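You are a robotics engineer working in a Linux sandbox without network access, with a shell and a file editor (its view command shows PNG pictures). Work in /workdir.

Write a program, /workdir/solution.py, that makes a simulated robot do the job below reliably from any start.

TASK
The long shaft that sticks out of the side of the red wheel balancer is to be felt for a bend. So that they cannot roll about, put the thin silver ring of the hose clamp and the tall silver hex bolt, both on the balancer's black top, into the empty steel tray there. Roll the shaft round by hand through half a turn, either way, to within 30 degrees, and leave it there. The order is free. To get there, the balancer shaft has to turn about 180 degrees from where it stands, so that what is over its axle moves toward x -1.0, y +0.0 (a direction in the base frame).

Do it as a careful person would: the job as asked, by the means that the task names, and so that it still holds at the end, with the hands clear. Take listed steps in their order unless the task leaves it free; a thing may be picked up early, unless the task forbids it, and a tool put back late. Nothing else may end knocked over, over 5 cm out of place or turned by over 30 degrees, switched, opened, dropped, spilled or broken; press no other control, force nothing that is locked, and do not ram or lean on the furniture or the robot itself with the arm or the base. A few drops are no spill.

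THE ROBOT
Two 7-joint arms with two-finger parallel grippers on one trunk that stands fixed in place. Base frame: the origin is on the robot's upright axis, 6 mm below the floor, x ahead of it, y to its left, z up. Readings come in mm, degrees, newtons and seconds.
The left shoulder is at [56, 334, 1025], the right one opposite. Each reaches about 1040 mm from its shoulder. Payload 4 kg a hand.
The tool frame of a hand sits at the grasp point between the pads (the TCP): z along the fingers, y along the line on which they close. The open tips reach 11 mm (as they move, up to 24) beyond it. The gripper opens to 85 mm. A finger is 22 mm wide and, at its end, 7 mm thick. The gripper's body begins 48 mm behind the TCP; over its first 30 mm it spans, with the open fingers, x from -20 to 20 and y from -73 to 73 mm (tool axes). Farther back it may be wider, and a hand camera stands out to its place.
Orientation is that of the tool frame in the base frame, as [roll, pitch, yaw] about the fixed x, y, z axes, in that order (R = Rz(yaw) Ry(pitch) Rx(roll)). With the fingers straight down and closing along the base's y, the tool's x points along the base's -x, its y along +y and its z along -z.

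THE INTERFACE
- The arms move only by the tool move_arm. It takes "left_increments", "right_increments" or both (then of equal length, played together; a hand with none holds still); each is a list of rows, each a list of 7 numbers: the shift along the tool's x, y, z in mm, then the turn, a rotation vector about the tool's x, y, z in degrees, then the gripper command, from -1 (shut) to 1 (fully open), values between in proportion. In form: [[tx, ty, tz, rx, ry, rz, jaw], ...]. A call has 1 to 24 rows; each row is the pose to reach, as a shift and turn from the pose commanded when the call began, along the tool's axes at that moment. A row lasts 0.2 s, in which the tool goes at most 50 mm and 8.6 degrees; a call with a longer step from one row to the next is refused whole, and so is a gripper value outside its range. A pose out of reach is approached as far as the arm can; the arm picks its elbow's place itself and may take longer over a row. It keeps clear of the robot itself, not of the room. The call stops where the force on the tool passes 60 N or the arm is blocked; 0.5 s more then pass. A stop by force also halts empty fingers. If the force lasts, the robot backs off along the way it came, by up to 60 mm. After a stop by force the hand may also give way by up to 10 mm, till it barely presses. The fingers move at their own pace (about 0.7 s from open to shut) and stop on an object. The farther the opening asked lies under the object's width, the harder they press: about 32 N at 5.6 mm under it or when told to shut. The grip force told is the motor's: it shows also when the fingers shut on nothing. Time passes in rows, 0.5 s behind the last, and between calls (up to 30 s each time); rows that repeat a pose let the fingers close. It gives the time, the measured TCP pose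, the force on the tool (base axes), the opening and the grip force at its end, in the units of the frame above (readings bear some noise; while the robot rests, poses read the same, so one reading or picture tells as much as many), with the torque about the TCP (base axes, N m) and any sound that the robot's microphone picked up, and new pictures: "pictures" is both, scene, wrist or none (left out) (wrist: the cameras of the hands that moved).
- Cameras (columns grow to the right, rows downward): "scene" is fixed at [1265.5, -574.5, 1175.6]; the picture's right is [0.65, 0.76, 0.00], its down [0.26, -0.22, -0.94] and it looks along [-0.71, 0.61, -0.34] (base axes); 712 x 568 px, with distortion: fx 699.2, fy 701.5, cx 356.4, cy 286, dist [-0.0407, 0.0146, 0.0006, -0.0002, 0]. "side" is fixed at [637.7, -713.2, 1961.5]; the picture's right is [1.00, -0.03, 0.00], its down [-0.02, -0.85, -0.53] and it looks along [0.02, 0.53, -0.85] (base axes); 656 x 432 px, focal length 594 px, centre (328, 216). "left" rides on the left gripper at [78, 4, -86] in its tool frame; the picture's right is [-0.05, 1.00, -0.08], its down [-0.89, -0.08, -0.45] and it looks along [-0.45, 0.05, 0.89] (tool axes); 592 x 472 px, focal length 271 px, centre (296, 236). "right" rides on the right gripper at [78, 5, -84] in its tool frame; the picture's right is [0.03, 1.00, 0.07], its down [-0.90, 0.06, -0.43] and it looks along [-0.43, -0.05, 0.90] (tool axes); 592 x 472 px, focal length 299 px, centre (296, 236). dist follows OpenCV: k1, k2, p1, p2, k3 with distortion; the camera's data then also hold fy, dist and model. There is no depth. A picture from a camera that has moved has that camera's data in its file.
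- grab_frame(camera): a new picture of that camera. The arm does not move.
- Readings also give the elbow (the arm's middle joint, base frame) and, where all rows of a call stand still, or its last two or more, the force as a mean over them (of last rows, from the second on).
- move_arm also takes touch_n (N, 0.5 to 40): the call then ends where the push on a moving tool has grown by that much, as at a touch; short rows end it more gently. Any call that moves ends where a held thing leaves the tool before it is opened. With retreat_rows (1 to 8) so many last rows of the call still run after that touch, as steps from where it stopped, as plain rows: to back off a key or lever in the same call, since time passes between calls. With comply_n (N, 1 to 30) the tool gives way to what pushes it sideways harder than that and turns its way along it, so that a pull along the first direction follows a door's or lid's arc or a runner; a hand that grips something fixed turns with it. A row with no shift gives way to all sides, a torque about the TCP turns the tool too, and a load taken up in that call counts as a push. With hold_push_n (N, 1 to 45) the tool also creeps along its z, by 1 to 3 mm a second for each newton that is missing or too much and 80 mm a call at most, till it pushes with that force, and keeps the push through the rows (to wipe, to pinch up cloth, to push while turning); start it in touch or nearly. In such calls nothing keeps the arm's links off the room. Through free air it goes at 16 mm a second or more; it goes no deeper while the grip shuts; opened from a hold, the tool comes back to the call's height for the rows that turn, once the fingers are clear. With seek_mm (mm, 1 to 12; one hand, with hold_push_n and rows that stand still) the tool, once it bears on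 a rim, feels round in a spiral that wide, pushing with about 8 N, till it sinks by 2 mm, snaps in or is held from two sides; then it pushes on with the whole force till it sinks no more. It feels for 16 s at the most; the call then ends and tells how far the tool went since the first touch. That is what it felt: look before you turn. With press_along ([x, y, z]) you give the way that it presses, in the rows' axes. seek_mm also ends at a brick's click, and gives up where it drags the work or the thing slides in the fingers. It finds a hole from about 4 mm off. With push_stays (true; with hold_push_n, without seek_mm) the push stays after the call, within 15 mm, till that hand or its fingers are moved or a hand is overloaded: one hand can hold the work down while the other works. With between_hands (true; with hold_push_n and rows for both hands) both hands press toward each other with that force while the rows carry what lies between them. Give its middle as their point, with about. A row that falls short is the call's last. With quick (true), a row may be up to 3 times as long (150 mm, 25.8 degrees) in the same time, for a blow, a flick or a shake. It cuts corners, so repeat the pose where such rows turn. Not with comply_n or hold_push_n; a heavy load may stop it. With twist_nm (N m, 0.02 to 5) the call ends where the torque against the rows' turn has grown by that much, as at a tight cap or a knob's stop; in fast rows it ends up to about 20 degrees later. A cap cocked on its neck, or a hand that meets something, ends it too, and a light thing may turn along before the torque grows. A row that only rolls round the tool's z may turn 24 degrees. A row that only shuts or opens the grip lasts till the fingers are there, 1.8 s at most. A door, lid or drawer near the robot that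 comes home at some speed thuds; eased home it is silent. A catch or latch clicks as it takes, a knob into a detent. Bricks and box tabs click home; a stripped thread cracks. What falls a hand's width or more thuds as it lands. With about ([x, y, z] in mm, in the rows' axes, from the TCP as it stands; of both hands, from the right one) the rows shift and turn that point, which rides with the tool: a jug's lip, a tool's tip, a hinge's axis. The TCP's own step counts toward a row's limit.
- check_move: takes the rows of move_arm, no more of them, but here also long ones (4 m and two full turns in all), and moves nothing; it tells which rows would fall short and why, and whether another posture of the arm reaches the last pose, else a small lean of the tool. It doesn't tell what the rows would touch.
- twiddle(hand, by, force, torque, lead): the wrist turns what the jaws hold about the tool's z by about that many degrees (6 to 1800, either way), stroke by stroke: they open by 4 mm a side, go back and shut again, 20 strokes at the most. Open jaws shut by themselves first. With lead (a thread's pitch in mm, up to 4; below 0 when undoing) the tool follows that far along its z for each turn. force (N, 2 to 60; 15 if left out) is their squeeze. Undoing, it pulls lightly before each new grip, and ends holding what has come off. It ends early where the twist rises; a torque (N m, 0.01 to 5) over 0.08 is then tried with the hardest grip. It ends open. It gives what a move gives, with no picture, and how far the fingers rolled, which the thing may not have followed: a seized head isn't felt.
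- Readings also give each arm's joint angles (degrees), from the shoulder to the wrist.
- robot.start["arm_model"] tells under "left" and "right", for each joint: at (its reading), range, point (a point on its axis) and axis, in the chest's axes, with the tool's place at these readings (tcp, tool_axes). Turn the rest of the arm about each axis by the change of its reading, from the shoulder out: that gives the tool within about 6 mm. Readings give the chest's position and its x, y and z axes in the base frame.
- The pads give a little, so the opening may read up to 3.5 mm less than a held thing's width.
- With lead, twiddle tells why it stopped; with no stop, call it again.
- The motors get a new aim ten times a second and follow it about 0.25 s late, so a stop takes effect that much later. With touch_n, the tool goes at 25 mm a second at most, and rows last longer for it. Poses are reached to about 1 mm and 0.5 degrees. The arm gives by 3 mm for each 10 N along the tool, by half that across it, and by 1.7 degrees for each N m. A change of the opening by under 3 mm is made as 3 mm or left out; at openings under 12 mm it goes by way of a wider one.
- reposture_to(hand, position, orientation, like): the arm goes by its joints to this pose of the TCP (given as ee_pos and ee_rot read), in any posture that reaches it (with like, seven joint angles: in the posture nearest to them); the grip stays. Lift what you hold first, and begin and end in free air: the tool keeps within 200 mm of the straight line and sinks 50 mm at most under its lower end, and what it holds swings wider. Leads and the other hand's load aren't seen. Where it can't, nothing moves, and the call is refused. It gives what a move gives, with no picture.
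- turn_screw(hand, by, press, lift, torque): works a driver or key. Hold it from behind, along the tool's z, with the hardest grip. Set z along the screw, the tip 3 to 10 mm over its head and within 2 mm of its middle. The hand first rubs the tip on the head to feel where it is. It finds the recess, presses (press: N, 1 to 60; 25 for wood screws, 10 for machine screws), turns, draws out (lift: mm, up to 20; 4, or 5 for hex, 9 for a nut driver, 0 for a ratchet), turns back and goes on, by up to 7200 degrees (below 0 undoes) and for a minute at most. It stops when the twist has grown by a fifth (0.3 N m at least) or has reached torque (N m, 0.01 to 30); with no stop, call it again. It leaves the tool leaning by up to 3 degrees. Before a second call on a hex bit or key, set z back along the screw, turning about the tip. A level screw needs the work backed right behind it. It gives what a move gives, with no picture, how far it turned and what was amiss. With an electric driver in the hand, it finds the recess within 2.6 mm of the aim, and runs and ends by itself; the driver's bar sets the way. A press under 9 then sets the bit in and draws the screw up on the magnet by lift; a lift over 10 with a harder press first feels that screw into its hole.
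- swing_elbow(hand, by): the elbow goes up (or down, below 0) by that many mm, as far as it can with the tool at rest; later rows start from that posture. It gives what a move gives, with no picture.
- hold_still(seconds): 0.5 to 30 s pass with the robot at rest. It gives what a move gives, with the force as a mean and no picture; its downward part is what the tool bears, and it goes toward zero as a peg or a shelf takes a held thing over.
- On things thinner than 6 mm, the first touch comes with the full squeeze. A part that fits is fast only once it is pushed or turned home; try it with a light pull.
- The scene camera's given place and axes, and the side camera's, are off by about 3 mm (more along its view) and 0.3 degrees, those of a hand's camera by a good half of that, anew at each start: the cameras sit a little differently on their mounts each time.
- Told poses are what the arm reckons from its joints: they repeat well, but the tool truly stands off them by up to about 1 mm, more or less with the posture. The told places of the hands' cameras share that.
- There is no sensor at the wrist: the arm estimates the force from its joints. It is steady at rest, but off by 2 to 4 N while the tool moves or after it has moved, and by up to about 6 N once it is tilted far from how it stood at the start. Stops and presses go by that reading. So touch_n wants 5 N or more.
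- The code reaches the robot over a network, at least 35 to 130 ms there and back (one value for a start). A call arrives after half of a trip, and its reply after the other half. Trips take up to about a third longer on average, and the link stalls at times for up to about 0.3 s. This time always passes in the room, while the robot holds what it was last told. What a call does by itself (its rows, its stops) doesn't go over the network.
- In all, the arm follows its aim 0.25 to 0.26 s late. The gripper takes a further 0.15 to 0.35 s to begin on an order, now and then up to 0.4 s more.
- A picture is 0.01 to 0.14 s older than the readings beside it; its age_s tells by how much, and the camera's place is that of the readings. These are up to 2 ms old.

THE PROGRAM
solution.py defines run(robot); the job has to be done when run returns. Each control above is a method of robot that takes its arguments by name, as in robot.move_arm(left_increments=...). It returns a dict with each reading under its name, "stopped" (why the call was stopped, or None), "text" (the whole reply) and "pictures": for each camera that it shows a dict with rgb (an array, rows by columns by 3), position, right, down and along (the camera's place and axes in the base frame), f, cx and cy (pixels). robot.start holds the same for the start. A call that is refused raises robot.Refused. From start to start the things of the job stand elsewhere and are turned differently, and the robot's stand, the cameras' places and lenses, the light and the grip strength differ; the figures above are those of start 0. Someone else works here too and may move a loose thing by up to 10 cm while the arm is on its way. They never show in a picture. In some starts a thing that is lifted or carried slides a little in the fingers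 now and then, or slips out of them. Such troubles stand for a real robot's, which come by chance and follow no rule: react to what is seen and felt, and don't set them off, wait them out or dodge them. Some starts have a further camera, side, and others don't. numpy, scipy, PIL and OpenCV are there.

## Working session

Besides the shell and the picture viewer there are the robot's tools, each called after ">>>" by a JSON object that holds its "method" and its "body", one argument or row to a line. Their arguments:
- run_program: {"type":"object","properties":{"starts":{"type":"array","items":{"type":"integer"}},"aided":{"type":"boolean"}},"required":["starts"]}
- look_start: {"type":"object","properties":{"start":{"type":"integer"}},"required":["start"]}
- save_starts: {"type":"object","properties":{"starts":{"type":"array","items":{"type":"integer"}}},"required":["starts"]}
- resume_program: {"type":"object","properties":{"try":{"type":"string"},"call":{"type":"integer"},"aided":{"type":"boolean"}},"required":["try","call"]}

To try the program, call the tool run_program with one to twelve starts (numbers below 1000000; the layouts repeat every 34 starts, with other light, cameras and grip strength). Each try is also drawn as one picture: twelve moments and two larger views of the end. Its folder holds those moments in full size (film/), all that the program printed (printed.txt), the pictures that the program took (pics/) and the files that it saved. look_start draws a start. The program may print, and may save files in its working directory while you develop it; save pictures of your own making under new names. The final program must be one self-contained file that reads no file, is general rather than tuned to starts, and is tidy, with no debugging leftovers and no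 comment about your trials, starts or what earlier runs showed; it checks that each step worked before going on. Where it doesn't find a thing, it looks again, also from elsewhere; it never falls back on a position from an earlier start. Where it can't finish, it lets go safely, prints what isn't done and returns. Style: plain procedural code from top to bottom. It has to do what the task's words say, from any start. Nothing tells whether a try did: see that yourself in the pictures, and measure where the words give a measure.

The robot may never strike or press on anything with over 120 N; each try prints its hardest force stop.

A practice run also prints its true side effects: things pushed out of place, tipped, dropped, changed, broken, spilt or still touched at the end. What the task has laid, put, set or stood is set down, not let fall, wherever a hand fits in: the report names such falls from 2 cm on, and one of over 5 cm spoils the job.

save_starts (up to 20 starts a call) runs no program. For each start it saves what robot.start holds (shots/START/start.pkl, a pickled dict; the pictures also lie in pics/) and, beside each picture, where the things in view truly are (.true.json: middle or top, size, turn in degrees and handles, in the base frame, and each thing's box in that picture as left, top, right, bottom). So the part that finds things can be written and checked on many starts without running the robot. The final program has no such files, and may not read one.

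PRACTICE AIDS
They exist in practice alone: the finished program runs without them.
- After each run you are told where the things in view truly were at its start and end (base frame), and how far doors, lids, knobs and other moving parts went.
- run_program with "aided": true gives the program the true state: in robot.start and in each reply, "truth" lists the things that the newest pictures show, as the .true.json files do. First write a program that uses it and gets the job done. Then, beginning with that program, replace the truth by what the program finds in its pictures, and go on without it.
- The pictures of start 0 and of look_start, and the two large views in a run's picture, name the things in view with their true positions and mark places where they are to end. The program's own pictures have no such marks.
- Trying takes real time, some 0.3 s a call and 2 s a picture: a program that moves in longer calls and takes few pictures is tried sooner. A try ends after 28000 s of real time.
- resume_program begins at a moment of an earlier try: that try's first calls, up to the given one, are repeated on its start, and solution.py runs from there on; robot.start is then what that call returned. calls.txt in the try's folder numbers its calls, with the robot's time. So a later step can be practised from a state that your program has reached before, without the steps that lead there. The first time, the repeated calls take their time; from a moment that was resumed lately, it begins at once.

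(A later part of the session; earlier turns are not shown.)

>>> {"method": "run_program", "body": {
  "starts": [248,250,253,254,255,256,257,260,261,263,264,266]
}}

```text
start 248: the program ran to its end; ended at 360 s after 171 calls; force stops 0; side effects: none; picture: runs/026_start248/film.png
truly, at the start (base frame, mm): hose clamp middle [722.0, 286.0, 767.0], turned 56.0 degrees; parts tray middle [729.0, 45.0, 778.0], turned -10.0 degrees; M12 x 50 hex bolt middle [909.0, 36.0, 790.0], turned -128.0 degrees; balancer shaft middle [742.0, -390.0, 674.0], turned to -0.0 degrees (shut 0.0, open 360.0)
truly, at the end (base frame, mm): hose clamp middle [684.0, 56.0, 771.0], turned -5.0 degrees; parts tray middle [729.0, 45.0, 778.0], turned -10.0 degrees; M12 x 50 hex bolt middle [782.0, 56.0, 794.0], turned -92.0 degrees; balancer shaft middle [742.0, -390.0, 674.0], turned to 184.4 degrees (shut 0.0, open 360.0); wheel weight middle [628.0, 345.0, 768.0], turned 2.0 degrees; wheel weight middle [620.0, 257.0, 768.0], turned -12.0 degrees; wheel weight middle [637.0, 297.0, 768.0], turned 7.0 degrees; wheel weight middle [614.0, 198.0, 768.0], turned 4.0 degrees
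truly, parts that move: balancer shaft turns from 0 (shut) to 360 (open) degrees: -0 at the start, -0 to 184.4 on the way, 184.4 at the end; balancer calibrate button slides from 0 (shut) to 4 (open) mm: -0 at the start, -0 to -0 on the way, -0 at the end; balancer mode switch turns from 0 (shut) to 90 (open) degrees: 0 at the start, 0 to 0 on the way, 0 at the end; balancer spin button slides from 0 (shut) to 4 (open) mm: -0 at the start, -0 to -0 on the way, -0 at the end; balancer power switch turns from 0 (shut) to 90 (open) degrees: -0 at the start, -0 to -0 on the way, -0 at the end
Looking again, since the hose clamp is no longer where it was.

start 250: the program ran to its end; ended at 438 s after 210 calls; force stops 0; side effects: none; picture: runs/026_start250/film.png
truly, at the start (base frame, mm): hose clamp middle [784.0, 85.0, 769.0], turned -30.0 degrees; parts tray middle [647.0, 72.0, 781.0], turned 98.0 degrees; M12 x 50 hex bolt middle [961.0, 70.0, 792.0], turned -137.0 degrees; balancer shaft middle [620.0, -362.0, 676.0], turned to -0.0 degrees (shut 0.0, open 360.0); wheel weight middle [592.0, 249.0, 769.0], turned -4.0 degrees; wheel weight middle [587.0, 298.0, 769.0], turned -12.0 degrees; wheel weight middle [616.0, 341.0, 770.0], turned 0.0 degrees; wheel weight middle [602.0, 384.0, 770.0], turned 0.0 degrees; pin punch middle [715.0, -93.0, 768.0], turned -3.0 degrees
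truly, at the end (base frame, mm): hose clamp middle [671.0, 56.0, 773.0], turned -56.0 degrees; parts tray middle [640.0, 110.0, 781.0], turned 98.0 degrees; M12 x 50 hex bolt middle [653.0, 166.0, 796.0], turned -110.0 degrees; balancer shaft middle [620.0, -362.0, 676.0], turned to 184.1 degrees (shut 0.0, open 360.0); wheel weight middle [587.0, 298.0, 769.0], turned -12.0 degrees; wheel weight middle [602.0, 384.0, 770.0], turned 0.0 degrees; wheel weight middle [592.0, 249.0, 769.0], turned -4.0 degrees; wheel weight middle [616.0, 341.0, 770.0], turned 0.0 degrees
truly, parts that move: balancer shaft turns from 0 (shut) to 360 (open) degrees: -0 at the start, -0 to 184.1 on the way, 184.1 at the end; balancer calibrate button slides from 0 (shut) to 4 (open) mm: -0 at the start, -0 to -0 on the way, -0 at the end; balancer spin button slides from 0 (shut) to 4 (open) mm: -0 at the start, -0 to -0 on the way, -0 at the end; balancer mode switch turns from 0 (shut) to 90 (open) degrees: -0 at the start, -0 to -0 on the way, -0 at the end; balancer power switch turns from 0 (shut) to 90 (open) degrees: 0 at the start, 0 to 0 on the way, 0 at the end
Looking again, since the tray is no longer where it was.
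Looking again, since the left arm stopped in row 8 (left hand): the held thing left the tool; the commanded pose is now the measured one.

start 253: the program ran to its end; ended at 300 s after 138 calls; force stops 0; side effects: none; picture: runs/026_start253/film.png
truly, at the start (base frame, mm): hose clamp middle [635.0, 380.0, 766.0], turned 126.0 degrees; parts tray middle [619.0, 206.0, 778.0], turned 98.0 degrees; M12 x 50 hex bolt middle [900.0, 121.0, 789.0], turned 113.0 degrees; balancer shaft middle [672.0, -184.0, 673.0], turned to -0.0 degrees (shut 0.0, open 360.0); wheel weight middle [527.0, 378.0, 767.0], turned 5.0 degrees; wheel weight middle [536.0, 426.0, 767.0], turned -8.0 degrees; wheel weight middle [519.0, 468.0, 767.0], turned 6.0 degrees; wheel weight middle [544.0, 523.0, 766.0], turned 0.0 degrees; pin punch middle [779.0, 146.0, 765.0], turned 16.0 degrees
truly, at the end (base frame, mm): hose clamp middle [643.0, 156.0, 770.0], turned 139.0 degrees; parts tray middle [619.0, 206.0, 778.0], turned 98.0 degrees; M12 x 50 hex bolt middle [631.0, 263.0, 793.0], turned 151.0 degrees; balancer shaft middle [672.0, -184.0, 673.0], turned to 183.5 degrees (shut 0.0, open 360.0); wheel weight middle [527.0, 378.0, 767.0], turned 5.0 degrees; wheel weight middle [536.0, 426.0, 767.0], turned -8.0 degrees; wheel weight middle [519.0, 468.0, 767.0], turned 6.0 degrees; wheel weight middle [544.0, 523.0, 766.0], turned 0.0 degrees; blue fender cloth middle [328.0, -733.0, 1214.0], its own corners [[356.0, -921.0, 1076.0], [335.0, -620.0, 1029.0], [305.0, -580.0, 959.0], [322.0, -891.0, 962.0]], 8% lying open
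truly, parts that move: balancer shaft turns from 0 (shut) to 360 (open) degrees: -0 at the start, -0 to 183.5 on the way, 183.5 at the end; balancer calibrate button slides from 0 (shut) to 4 (open) mm: -0 at the start, -0 to -0 on the way, -0 at the end; balancer spin button slides from 0 (shut) to 4 (open) mm: -0 at the start, -0 to -0 on the way, -0 at the end; balancer mode switch turns from 0 (shut) to 90 (open) degrees: -0 at the start, -0 to -0 on the way, -0 at the end; balancer power switch turns from 0 (shut) to 90 (open) degrees: 0 at the start, 0 to 0 on the way, 0 at the end

start 254: the program ran to its end; ended at 310 s after 145 calls; force stops 0; side effects: none; picture: runs/026_start254/film.png
truly, at the start (base frame, mm): hose clamp middle [710.0, 285.0, 768.0], turned -83.0 degrees; parts tray middle [686.0, 134.0, 778.0], turned -171.0 degrees; M12 x 50 hex bolt middle [964.0, 100.0, 791.0], turned -163.0 degrees; balancer shaft middle [743.0, -321.0, 675.0], turned to -0.0 degrees (shut 0.0, open 360.0); wheel weight middle [623.0, 240.0, 768.0], turned 9.0 degrees; wheel weight middle [638.0, 290.0, 768.0], turned -4.0 degrees; wheel weight middle [631.0, 334.0, 768.0], turned 10.0 degrees; wheel weight middle [639.0, 385.0, 768.0], turned 2.0 degrees
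truly, at the end (base frame, mm): hose clamp middle [631.0, 120.0, 771.0], turned -104.0 degrees; parts tray middle [686.0, 134.0, 778.0], turned -171.0 degrees; M12 x 50 hex bolt middle [739.0, 142.0, 794.0], turned -124.0 degrees; balancer shaft middle [743.0, -321.0, 675.0], turned to 182.8 degrees (shut 0.0, open 360.0); wheel weight middle [631.0, 334.0, 768.0], turned 10.0 degrees; wheel weight middle [638.0, 290.0, 768.0], turned -4.0 degrees; wheel weight middle [639.0, 385.0, 768.0], turned 2.0 degrees; wheel weight middle [623.0, 240.0, 768.0], turned 9.0 degrees
truly, parts that move: balancer shaft turns from 0 (shut) to 360 (open) degrees: -0 at the start, -0 to 182.8 on the way, 182.8 at the end; balancer calibrate button slides from 0 (shut) to 4 (open) mm: -0 at the start, -0 to -0 on the way, -0 at the end; balancer mode switch turns from 0 (shut) to 90 (open) degrees: -0 at the start, -0 to -0 on the way, -0 at the end; balancer spin button slides from 0 (shut) to 4 (open) mm: -0 at the start, -0 to -0 on the way, -0 at the end; balancer power switch turns from 0 (shut) to 90 (open) degrees: -0 at the start, -0 to -0 on the way, -0 at the end

start 255: the program ran to its end; ended at 293 s after 137 calls; force stops 0; side effects: none; picture: runs/026_start255/film.png
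truly, at the start (base frame, mm): hose clamp middle [832.0, 208.0, 773.0], turned -159.0 degrees; parts tray middle [667.0, 153.0, 784.0], turned 106.0 degrees; M12 x 50 hex bolt middle [937.0, 109.0, 795.0], turned 21.0 degrees; balancer shaft middle [654.0, -278.0, 679.0], turned to -0.0 degrees (shut 0.0, open 360.0); wheel weight middle [586.0, 316.0, 773.0], turned 5.0 degrees; wheel weight middle [616.0, 366.0, 773.0], turned -9.0 degrees
truly, at the end (base frame, mm): hose clamp middle [667.0, 202.0, 777.0], turned -137.0 degrees; parts tray middle [667.0, 153.0, 784.0], turned 106.0 degrees; M12 x 50 hex bolt middle [682.0, 104.0, 799.0], turned -22.0 degrees; balancer shaft middle [654.0, -278.0, 679.0], turned to 186.5 degrees (shut 0.0, open 360.0); wheel weight middle [586.0, 316.0, 773.0], turned 5.0 degrees; wheel weight middle [616.0, 366.0, 773.0], turned -9.0 degrees; wheel weight middle [611.0, 418.0, 772.0], turned 2.0 degrees; wheel weight middle [603.0, 462.0, 773.0], turned 2.0 degrees
truly, parts that move: balancer shaft turns from 0 (shut) to 360 (open) degrees: -0 at the start, -0 to 186.5 on the way, 186.5 at the end; balancer calibrate button slides from 0 (shut) to 4 (open) mm: -0 at the start, -0 to -0 on the way, -0 at the end; balancer spin button slides from 0 (shut) to 4 (open) mm: -0 at the start, -0 to -0 on the way, -0 at the end; balancer mode switch turns from 0 (shut) to 90 (open) degrees: -0 at the start, -0 to -0 on the way, -0 at the end; balancer power switch turns from 0 (shut) to 90 (open) degrees: 0 at the start, 0 to 0 on the way, 0 at the end

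start 256: the program ran to its end; ended at 321 s after 140 calls; force stops 0; side effects: none; picture: runs/026_start256/film.png
truly, at the start (base frame, mm): hose clamp middle [695.0, 347.0, 761.0], turned 137.0 degrees; parts tray middle [661.0, 71.0, 773.0], turned 100.0 degrees; M12 x 50 hex bolt middle [936.0, 109.0, 784.0], turned 69.0 degrees; balancer shaft middle [648.0, -387.0, 668.0], turned to -0.0 degrees (shut 0.0, open 360.0); wheel weight middle [612.0, 238.0, 762.0], turned 2.0 degrees; wheel weight middle [631.0, 292.0, 762.0], turned -17.0 degrees; wheel weight middle [621.0, 336.0, 762.0], turned 2.0 degrees; wheel weight middle [625.0, 385.0, 761.0], turned 0.0 degrees
truly, at the end (base frame, mm): hose clamp middle [668.0, 23.0, 765.0], turned 144.0 degrees; parts tray middle [661.0, 71.0, 773.0], turned 100.0 degrees; M12 x 50 hex bolt middle [652.0, 121.0, 788.0], turned -35.0 degrees; balancer shaft middle [648.0, -387.0, 668.0], turned to 184.0 degrees (shut 0.0, open 360.0); wheel weight middle [621.0, 336.0, 762.0], turned 2.0 degrees; wheel weight middle [625.0, 385.0, 761.0], turned 0.0 degrees; wheel weight middle [631.0, 292.0, 762.0], turned -17.0 degrees; wheel weight middle [612.0, 238.0, 762.0], turned 2.0 degrees
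truly, parts that move: balancer shaft turns from 0 (shut) to 360 (open) degrees: -0 at the start, -0 to 184.1 on the way, 184 at the end; balancer calibrate button slides from 0 (shut) to 4 (open) mm: -0 at the start, -0 to -0 on the way, -0 at the end; balancer mode switch turns from 0 (shut) to 90 (open) degrees: 0 at the start, 0 to 0 on the way, 0 at the end; balancer spin button slides from 0 (shut) to 4 (open) mm: -0 at the start, -0 to -0 on the way, -0 at the end; balancer power switch turns from 0 (shut) to 90 (open) degrees: 0 at the start, 0 to 0 on the way, 0 at the end

start 257: the program ran to its end; ended at 318 s after 140 calls; force stops 0; side effects: none; picture: runs/026_start257/film.png
truly, at the start (base frame, mm): hose clamp middle [681.0, 350.0, 778.0], turned 113.0 degrees; parts tray middle [655.0, 62.0, 789.0], turned 73.0 degrees; M12 x 50 hex bolt middle [851.0, 113.0, 800.0], turned -88.0 degrees; balancer shaft middle [639.0, -386.0, 684.0], turned to -0.0 degrees (shut 0.0, open 360.0); wheel weight middle [594.0, 233.0, 778.0], turned -3.0 degrees; wheel weight middle [587.0, 284.0, 778.0], turned -9.0 degrees; wheel weight middle [598.0, 330.0, 778.0], turned -2.0 degrees; wheel weight middle [598.0, 378.0, 778.0], turned -5.0 degrees
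truly, at the end (base frame, mm): hose clamp middle [642.0, 93.0, 782.0], turned 140.0 degrees; parts tray middle [655.0, 62.0, 789.0], turned 73.0 degrees; M12 x 50 hex bolt middle [660.0, 6.0, 804.0], turned 173.0 degrees; balancer shaft middle [639.0, -386.0, 684.0], turned to 184.0 degrees (shut 0.0, open 360.0); wheel weight middle [587.0, 284.0, 778.0], turned -9.0 degrees; wheel weight middle [598.0, 330.0, 778.0], turned -2.0 degrees; wheel weight middle [598.0, 378.0, 778.0], turned -5.0 degrees; wheel weight middle [594.0, 233.0, 778.0], turned -3.0 degrees
truly, parts that move: balancer shaft turns from 0 (shut) to 360 (open) degrees: -0 at the start, -0 to 184 on the way, 184 at the end; balancer calibrate button slides from 0 (shut) to 4 (open) mm: -0 at the start, -0 to -0 on the way, -0 at the end; balancer mode switch turns from 0 (shut) to 90 (open) degrees: -0 at the start, -0 to -0 on the way, -0 at the end; balancer spin button slides from 0 (shut) to 4 (open) mm: -0 at the start, -0 to -0 on the way, -0 at the end; balancer power switch turns from 0 (shut) to 90 (open) degrees: 0 at the start, 0 to 0 on the way, 0 at the end

start 260: the program ran to its end; ended at 284 s after 136 calls; force stops 0; side effects: none; picture: runs/026_start260/film.png
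truly, at the start (base frame, mm): hose clamp middle [641.0, 521.0, 765.0], turned -154.0 degrees; parts tray middle [625.0, 220.0, 777.0], turned 111.0 degrees; M12 x 50 hex bolt middle [869.0, 84.0, 788.0], turned -18.0 degrees; balancer shaft middle [651.0, -204.0, 672.0], turned to -0.0 degrees (shut 0.0, open 360.0); pin punch middle [764.0, 98.0, 764.0], turned 11.0 degrees
truly, at the end (base frame, mm): hose clamp middle [630.0, 251.0, 769.0], turned 175.0 degrees; parts tray middle [625.0, 220.0, 777.0], turned 111.0 degrees; M12 x 50 hex bolt middle [644.0, 173.0, 792.0], turned -56.0 degrees; balancer shaft middle [651.0, -204.0, 672.0], turned to 186.2 degrees (shut 0.0, open 360.0); wheel weight middle [526.0, 392.0, 765.0], turned 1.0 degrees; wheel weight middle [539.0, 439.0, 765.0], turned -6.0 degrees; wheel weight middle [535.0, 483.0, 765.0], turned 6.0 degrees; wheel weight middle [540.0, 540.0, 766.0], turned 4.0 degrees
truly, parts that move: balancer shaft turns from 0 (shut) to 360 (open) degrees: -0 at the start, -0 to 186.2 on the way, 186.2 at the end; balancer calibrate button slides from 0 (shut) to 4 (open) mm: -0 at the start, -0 to -0 on the way, -0 at the end; balancer spin button slides from 0 (shut) to 4 (open) mm: -0 at the start, -0 to -0 on the way, -0 at the end; balancer mode switch turns from 0 (shut) to 90 (open) degrees: 0 at the start, 0 to 0 on the way, 0 at the end; balancer power switch turns from 0 (shut) to 90 (open) degrees: -0 at the start, -0 to -0 on the way, -0 at the end

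start 261: the program ran to its end; ended at 399 s after 188 calls; force stops 0; side effects: none; picture: runs/026_start261/film.png
truly, at the start (base frame, mm): hose clamp middle [853.0, 151.0, 761.0], turned 23.0 degrees; parts tray middle [708.0, 77.0, 772.0], turned 102.0 degrees; M12 x 50 hex bolt middle [955.0, 188.0, 784.0], turned 27.0 degrees; balancer shaft middle [656.0, -300.0, 668.0], turned to -0.0 degrees (shut 0.0, open 360.0); wheel weight middle [633.0, 263.0, 762.0], turned 1.0 degrees; wheel weight middle [648.0, 323.0, 762.0], turned -12.0 degrees; wheel weight middle [676.0, 362.0, 761.0], turned 3.0 degrees; wheel weight middle [671.0, 423.0, 761.0], turned 2.0 degrees
truly, at the end (base frame, mm): hose clamp middle [659.0, 157.0, 765.0], turned 58.0 degrees; parts tray middle [649.0, 97.0, 772.0], turned 102.0 degrees; M12 x 50 hex bolt middle [663.0, 47.0, 788.0], turned -4.0 degrees; balancer shaft middle [656.0, -300.0, 668.0], turned to 179.4 degrees (shut 0.0, open 360.0); wheel weight middle [633.0, 263.0, 762.0], turned 1.0 degrees; wheel weight middle [648.0, 323.0, 762.0], turned -12.0 degrees; wheel weight middle [676.0, 362.0, 761.0], turned 3.0 degrees
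truly, parts that move: balancer shaft turns from 0 (shut) to 360 (open) degrees: -0 at the start, -0.1 to 179.4 on the way, 179.4 at the end; balancer calibrate button slides from 0 (shut) to 4 (open) mm: -0 at the start, -0 to -0 on the way, -0 at the end; balancer spin button slides from 0 (shut) to 4 (open) mm: -0 at the start, -0 to -0 on the way, -0 at the end; balancer mode switch turns from 0 (shut) to 90 (open) degrees: -0 at the start, -0 to -0 on the way, -0 at the end; balancer power switch turns from 0 (shut) to 90 (open) degrees: -0 at the start, -0 to -0 on the way, -0 at the end
Looking again, since the tray is no longer where it was.

start 263: the program ran to its end; ended at 316 s after 147 calls; force stops 0; side effects: none; picture: runs/026_start263/film.png
truly, at the start (base frame, mm): hose clamp middle [574.0, 218.0, 775.0], turned 47.0 degrees; parts tray middle [711.0, 161.0, 787.0], turned 101.0 degrees; M12 x 50 hex bolt middle [932.0, 33.0, 798.0], turned 86.0 degrees; balancer shaft middle [665.0, -237.0, 683.0], turned to -0.0 degrees (shut 0.0, open 360.0); wheel weight middle [633.0, 332.0, 776.0], turned -1.0 degrees; wheel weight middle [657.0, 381.0, 776.0], turned -12.0 degrees; wheel weight middle [663.0, 426.0, 776.0], turned 7.0 degrees; wheel weight middle [671.0, 481.0, 776.0], turned 3.0 degrees
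truly, at the end (base frame, mm): hose clamp middle [692.0, 186.0, 779.0], turned 35.0 degrees; parts tray middle [711.0, 161.0, 787.0], turned 101.0 degrees; M12 x 50 hex bolt middle [721.0, 107.0, 802.0], turned 41.0 degrees; balancer shaft middle [665.0, -237.0, 682.0], turned to 185.5 degrees (shut 0.0, open 360.0); wheel weight middle [633.0, 332.0, 776.0], turned -1.0 degrees; wheel weight middle [657.0, 381.0, 776.0], turned -12.0 degrees; wheel weight middle [663.0, 426.0, 776.0], turned 7.0 degrees; wheel weight middle [671.0, 481.0, 776.0], turned 3.0 degrees
truly, parts that move: balancer shaft turns from 0 (shut) to 360 (open) degrees: -0 at the start, -0 to 185.5 on the way, 185.5 at the end; balancer calibrate button slides from 0 (shut) to 4 (open) mm: -0 at the start, -0 to -0 on the way, -0 at the end; balancer spin button slides from 0 (shut) to 4 (open) mm: -0 at the start, -0 to -0 on the way, -0 at the end; balancer mode switch turns from 0 (shut) to 90 (open) degrees: 0 at the start, 0 to 0 on the way, 0 at the end

start 264: the program ran to its end; ended at 417 s after 177 calls; force stops 0; side effects: none; picture: runs/026_start264/film.png
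truly, at the start (base frame, mm): hose clamp middle [634.0, 421.0, 764.0], turned 28.0 degrees; parts tray middle [650.0, 138.0, 775.0], turned 93.0 degrees; M12 x 50 hex bolt middle [954.0, 216.0, 787.0], turned 116.0 degrees; balancer shaft middle [674.0, -292.0, 671.0], turned to -0.0 degrees (shut 0.0, open 360.0); wheel weight middle [565.0, 293.0, 764.0], turned 8.0 degrees; wheel weight middle [572.0, 348.0, 765.0], turned -11.0 degrees; wheel weight middle [567.0, 397.0, 765.0], turned 5.0 degrees; wheel weight middle [565.0, 448.0, 764.0], turned -1.0 degrees
truly, at the end (base frame, mm): hose clamp middle [659.0, 83.0, 768.0], turned -43.0 degrees; parts tray middle [650.0, 138.0, 775.0], turned 93.0 degrees; M12 x 50 hex bolt middle [679.0, 195.0, 770.0], turned -63.0 degrees; balancer shaft middle [674.0, -292.0, 671.0], turned to 185.9 degrees (shut 0.0, open 360.0); wheel weight middle [572.0, 348.0, 765.0], turned -11.0 degrees; wheel weight middle [565.0, 293.0, 764.0], turned 8.0 degrees; wheel weight middle [567.0, 397.0, 765.0], turned 5.0 degrees; wheel weight middle [565.0, 448.0, 764.0], turned -1.0 degrees
truly, parts that move: balancer shaft turns from 0 (shut) to 360 (open) degrees: -0 at the start, -0.1 to 185.9 on the way, 185.9 at the end; balancer calibrate button slides from 0 (shut) to 4 (open) mm: -0 at the start, -0 to -0 on the way, -0 at the end; balancer spin button slides from 0 (shut) to 4 (open) mm: -0 at the start, -0 to -0 on the way, -0 at the end; balancer mode switch turns from 0 (shut) to 90 (open) degrees: 0 at the start, 0 to 0 on the way, 0 at the end; balancer power switch turns from 0 (shut) to 90 (open) degrees: -0 at the start, -0 to -0 on the way, -0 at the end
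Looking again, since the left arm stopped in row 10 (left hand): the held thing left the tool; the commanded pose is now the measured one.

start 266: the program ran to its end; ended at 408 s after 178 calls; force stops 0; side effects: none; picture: runs/026_start266/film.png
truly, at the start (base frame, mm): hose clamp middle [713.0, 238.0, 774.0], turned -131.0 degrees; parts tray middle [665.0, 64.0, 785.0], turned 94.0 degrees; M12 x 50 hex bolt middle [986.0, 18.0, 797.0], turned 122.0 degrees; balancer shaft middle [685.0, -393.0, 681.0], turned to -0.0 degrees (shut 0.0, open 360.0); wheel weight middle [575.0, 238.0, 774.0], turned 9.0 degrees; wheel weight middle [595.0, 288.0, 774.0], turned -9.0 degrees; wheel weight middle [606.0, 326.0, 774.0], turned 2.0 degrees; wheel weight middle [604.0, 374.0, 774.0], turned -3.0 degrees
truly, at the end (base frame, mm): hose clamp middle [675.0, 93.0, 778.0], turned -168.0 degrees; parts tray middle [665.0, 64.0, 785.0], turned 94.0 degrees; M12 x 50 hex bolt middle [688.0, 9.0, 779.0], turned 54.0 degrees; balancer shaft middle [685.0, -393.0, 681.0], turned to 184.8 degrees (shut 0.0, open 360.0); wheel weight middle [595.0, 288.0, 774.0], turned -9.0 degrees; wheel weight middle [606.0, 326.0, 774.0], turned 2.0 degrees; wheel weight middle [575.0, 238.0, 774.0], turned 9.0 degrees; wheel weight middle [604.0, 374.0, 774.0], turned -3.0 degrees
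truly, parts that move: balancer shaft turns from 0 (shut) to 360 (open) degrees: -0 at the start, -0 to 184.8 on the way, 184.8 at the end; balancer calibrate button slides from 0 (shut) to 4 (open) mm: -0 at the start, -0 to -0 on the way, -0 at the end; balancer mode switch turns from 0 (shut) to 90 (open) degrees: -0 at the start, -0 to -0 on the way, -0 at the end; balancer spin button slides from 0 (shut) to 4 (open) mm: -0 at the start, -0 to -0 on the way, -0 at the end; balancer power switch turns from 0 (shut) to 90 (open) degrees: 0 at the start, 0 to 0 on the way, 0 at the end
Looking again, since the left arm stopped in row 11 (left hand): the held thing left the tool; the commanded pose is now the measured one.
```

```bash
cd /workdir && md5sum solution.py && wc -l solution.py && ls runs | tail -30 && for s in 250 264 266 261 248; do echo "== $s"; ls runs/026_start$s; cat runs/026_start$s/printed.txt; done; echo == 237; cat runs/025_start237/printed.txt
```

```text
9ed0d3c830a3643f927031e8eaafb7da  solution.py
1384 solution.py
023_start232
023_start233
023_start234
023_start235
024_start197
024_start232
025_start236
025_start237
025_start238
025_start239
025_start240
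025_start241
025_start242
025_start243
025_start244
025_start245
025_start246
025_start247
026_start248
026_start250
026_start253
026_start254
026_start255
026_start256
026_start257
026_start260
026_start261
026_start263
026_start264
026_start266
== 250
calls.txt
film
film.png
pics
printed.txt
solution.py
Looking again, since the tray is no longer where it was.
Looking again, since the left arm stopped in row 8 (left hand): the held thing left the tool; the commanded pose is now the measured one.
== 264
calls.txt
film
film.png
pics
printed.txt
solution.py
Looking again, since the left arm stopped in row 10 (left hand): the held thing left the tool; the commanded pose is now the measured one.
== 266
calls.txt
film
film.png
pics
printed.txt
solution.py
Looking again, since the left arm stopped in row 11 (left hand): the held thing left the tool; the commanded pose is now the measured one.
== 261
calls.txt
film
film.png
pics
printed.txt
solution.py
Looking again, since the tray is no longer where it was.
== 248
calls.txt
film
film.png
pics
printed.txt
solution.py
Looking again, since the hose clamp is no longer where it was.
== 237
Looking again, since the hose clamp is not in the fingers.
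```

View /workdir/runs/026_start250/film.png

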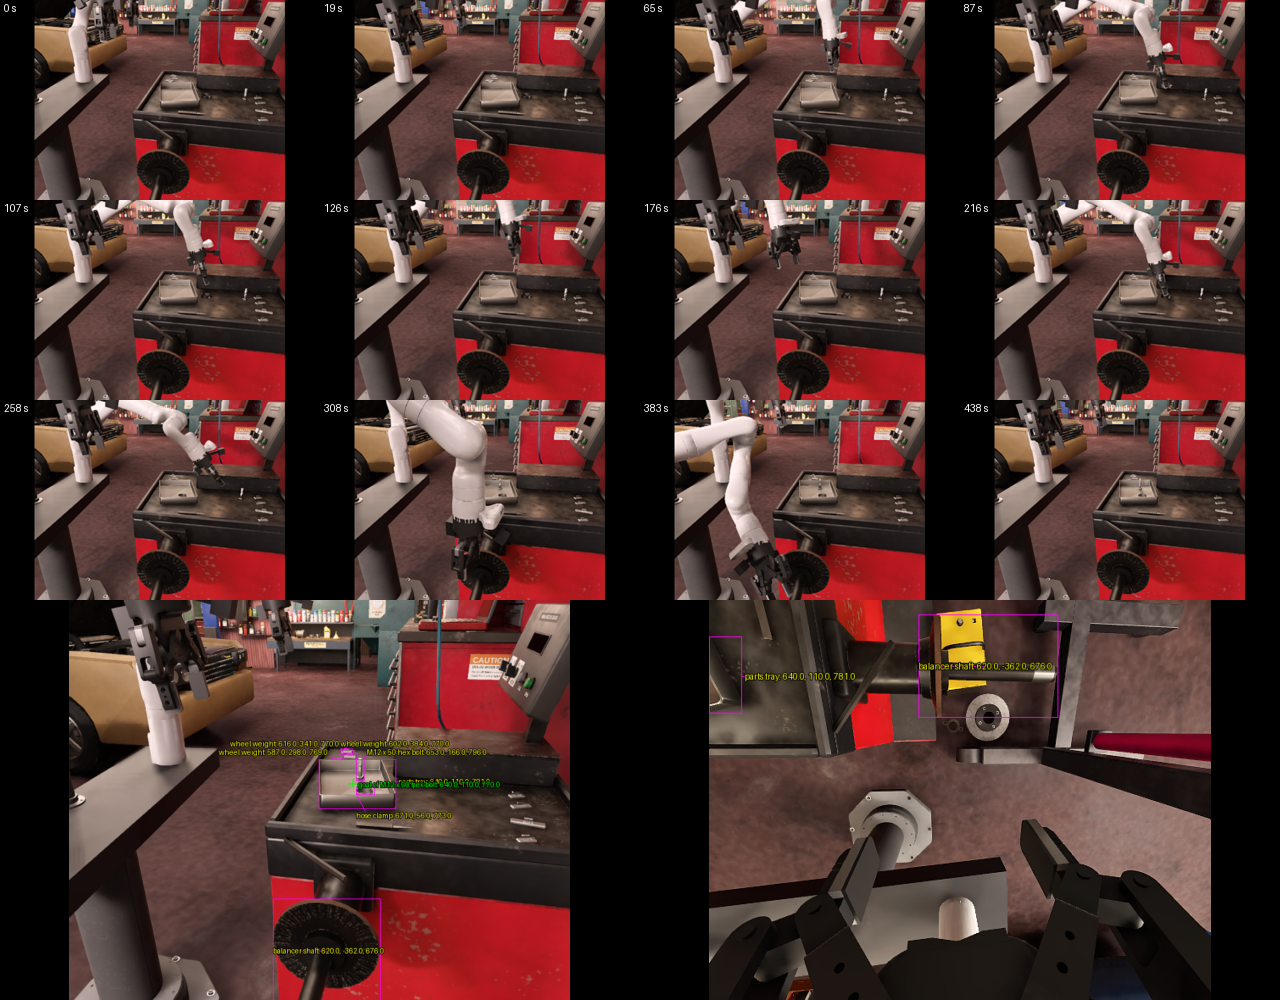

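View /workdir/runs/026_start264/film.png

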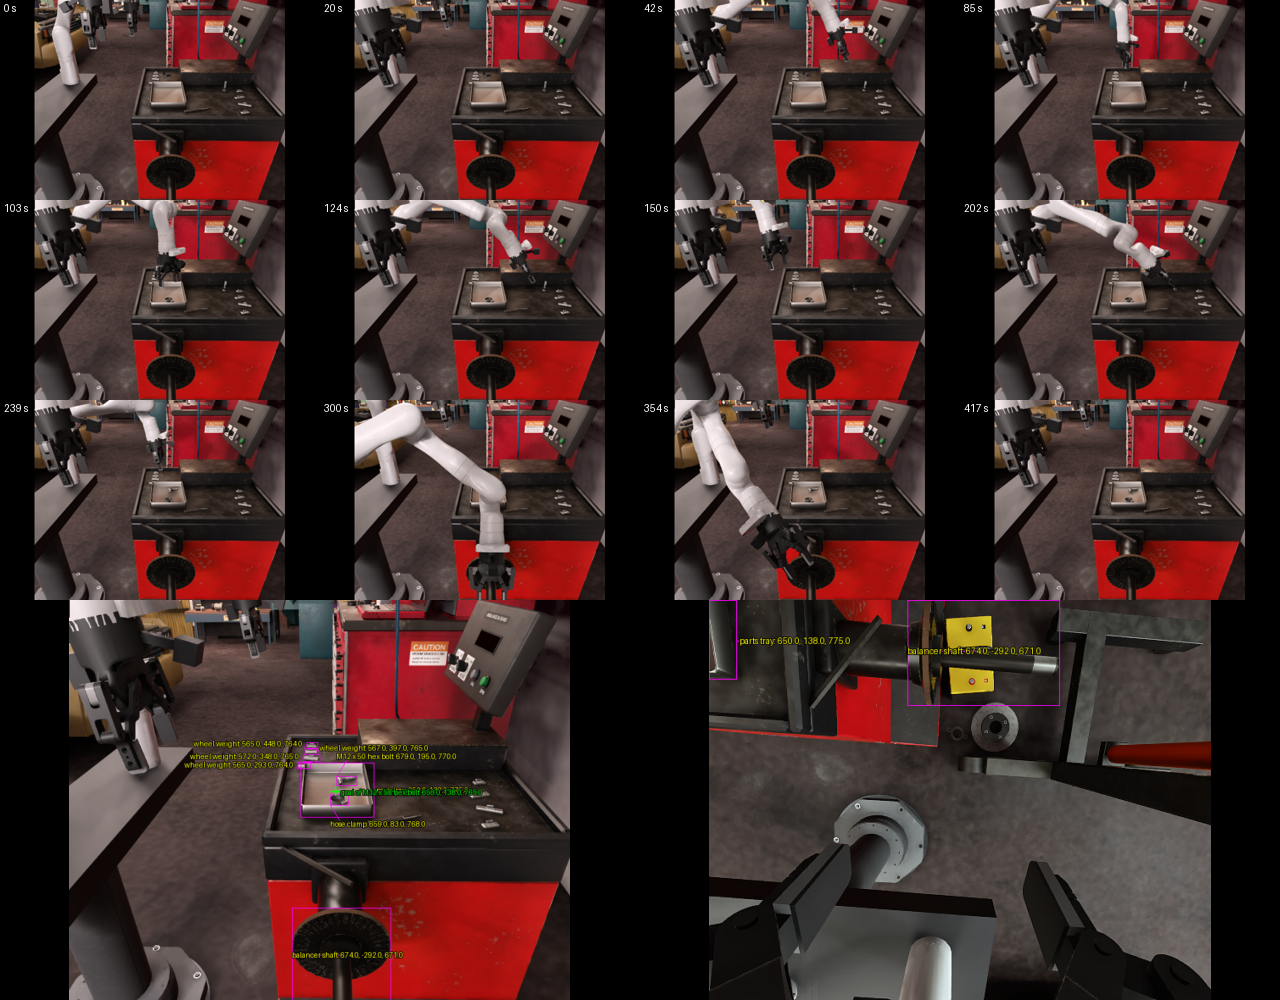

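View /workdir/runs/026_start266/film.png

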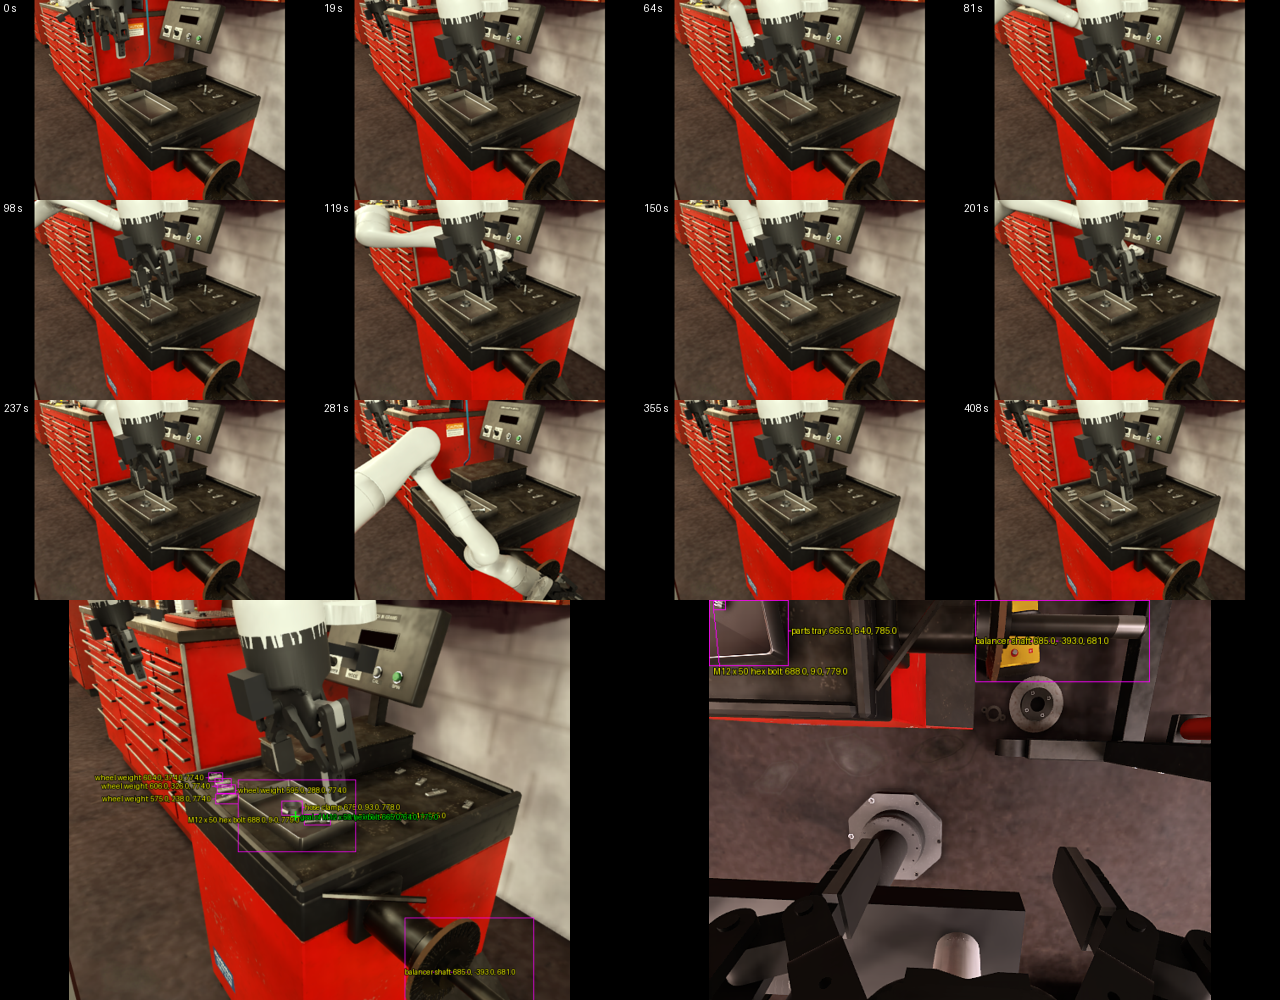

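```bash
cd /workdir && cmp solution.py runs/026_start266/solution.py && echo same; grep -nE "open\(|np\.load|imread|imwrite|pickle|truth|\.save\(" solution.py; grep -n "print(" solution.py; grep -niE "start [0-9]|trial|debug|todo" solution.py; for s in 264 266; do echo == $s; grep -n -B3 -A6 "left the tool" runs/026_start$s/calls.txt | cut -c1-220; done
```

```text
same
1262:            print(f"Looking again, since {trouble}.")
1343:    print("The marks on the flange do not show clearly; the shaft's roll is reckoned from the hand's.")
1357:            print(f"Looking again, since {trouble}.")
1377:        print(f"Giving up, since {trouble}.")
1382:        print(f"Not done: the {name} is not seen in the tray.")
1384:        print("Not done: the shaft is not rolled through half a turn.")
== 264
== 266
```

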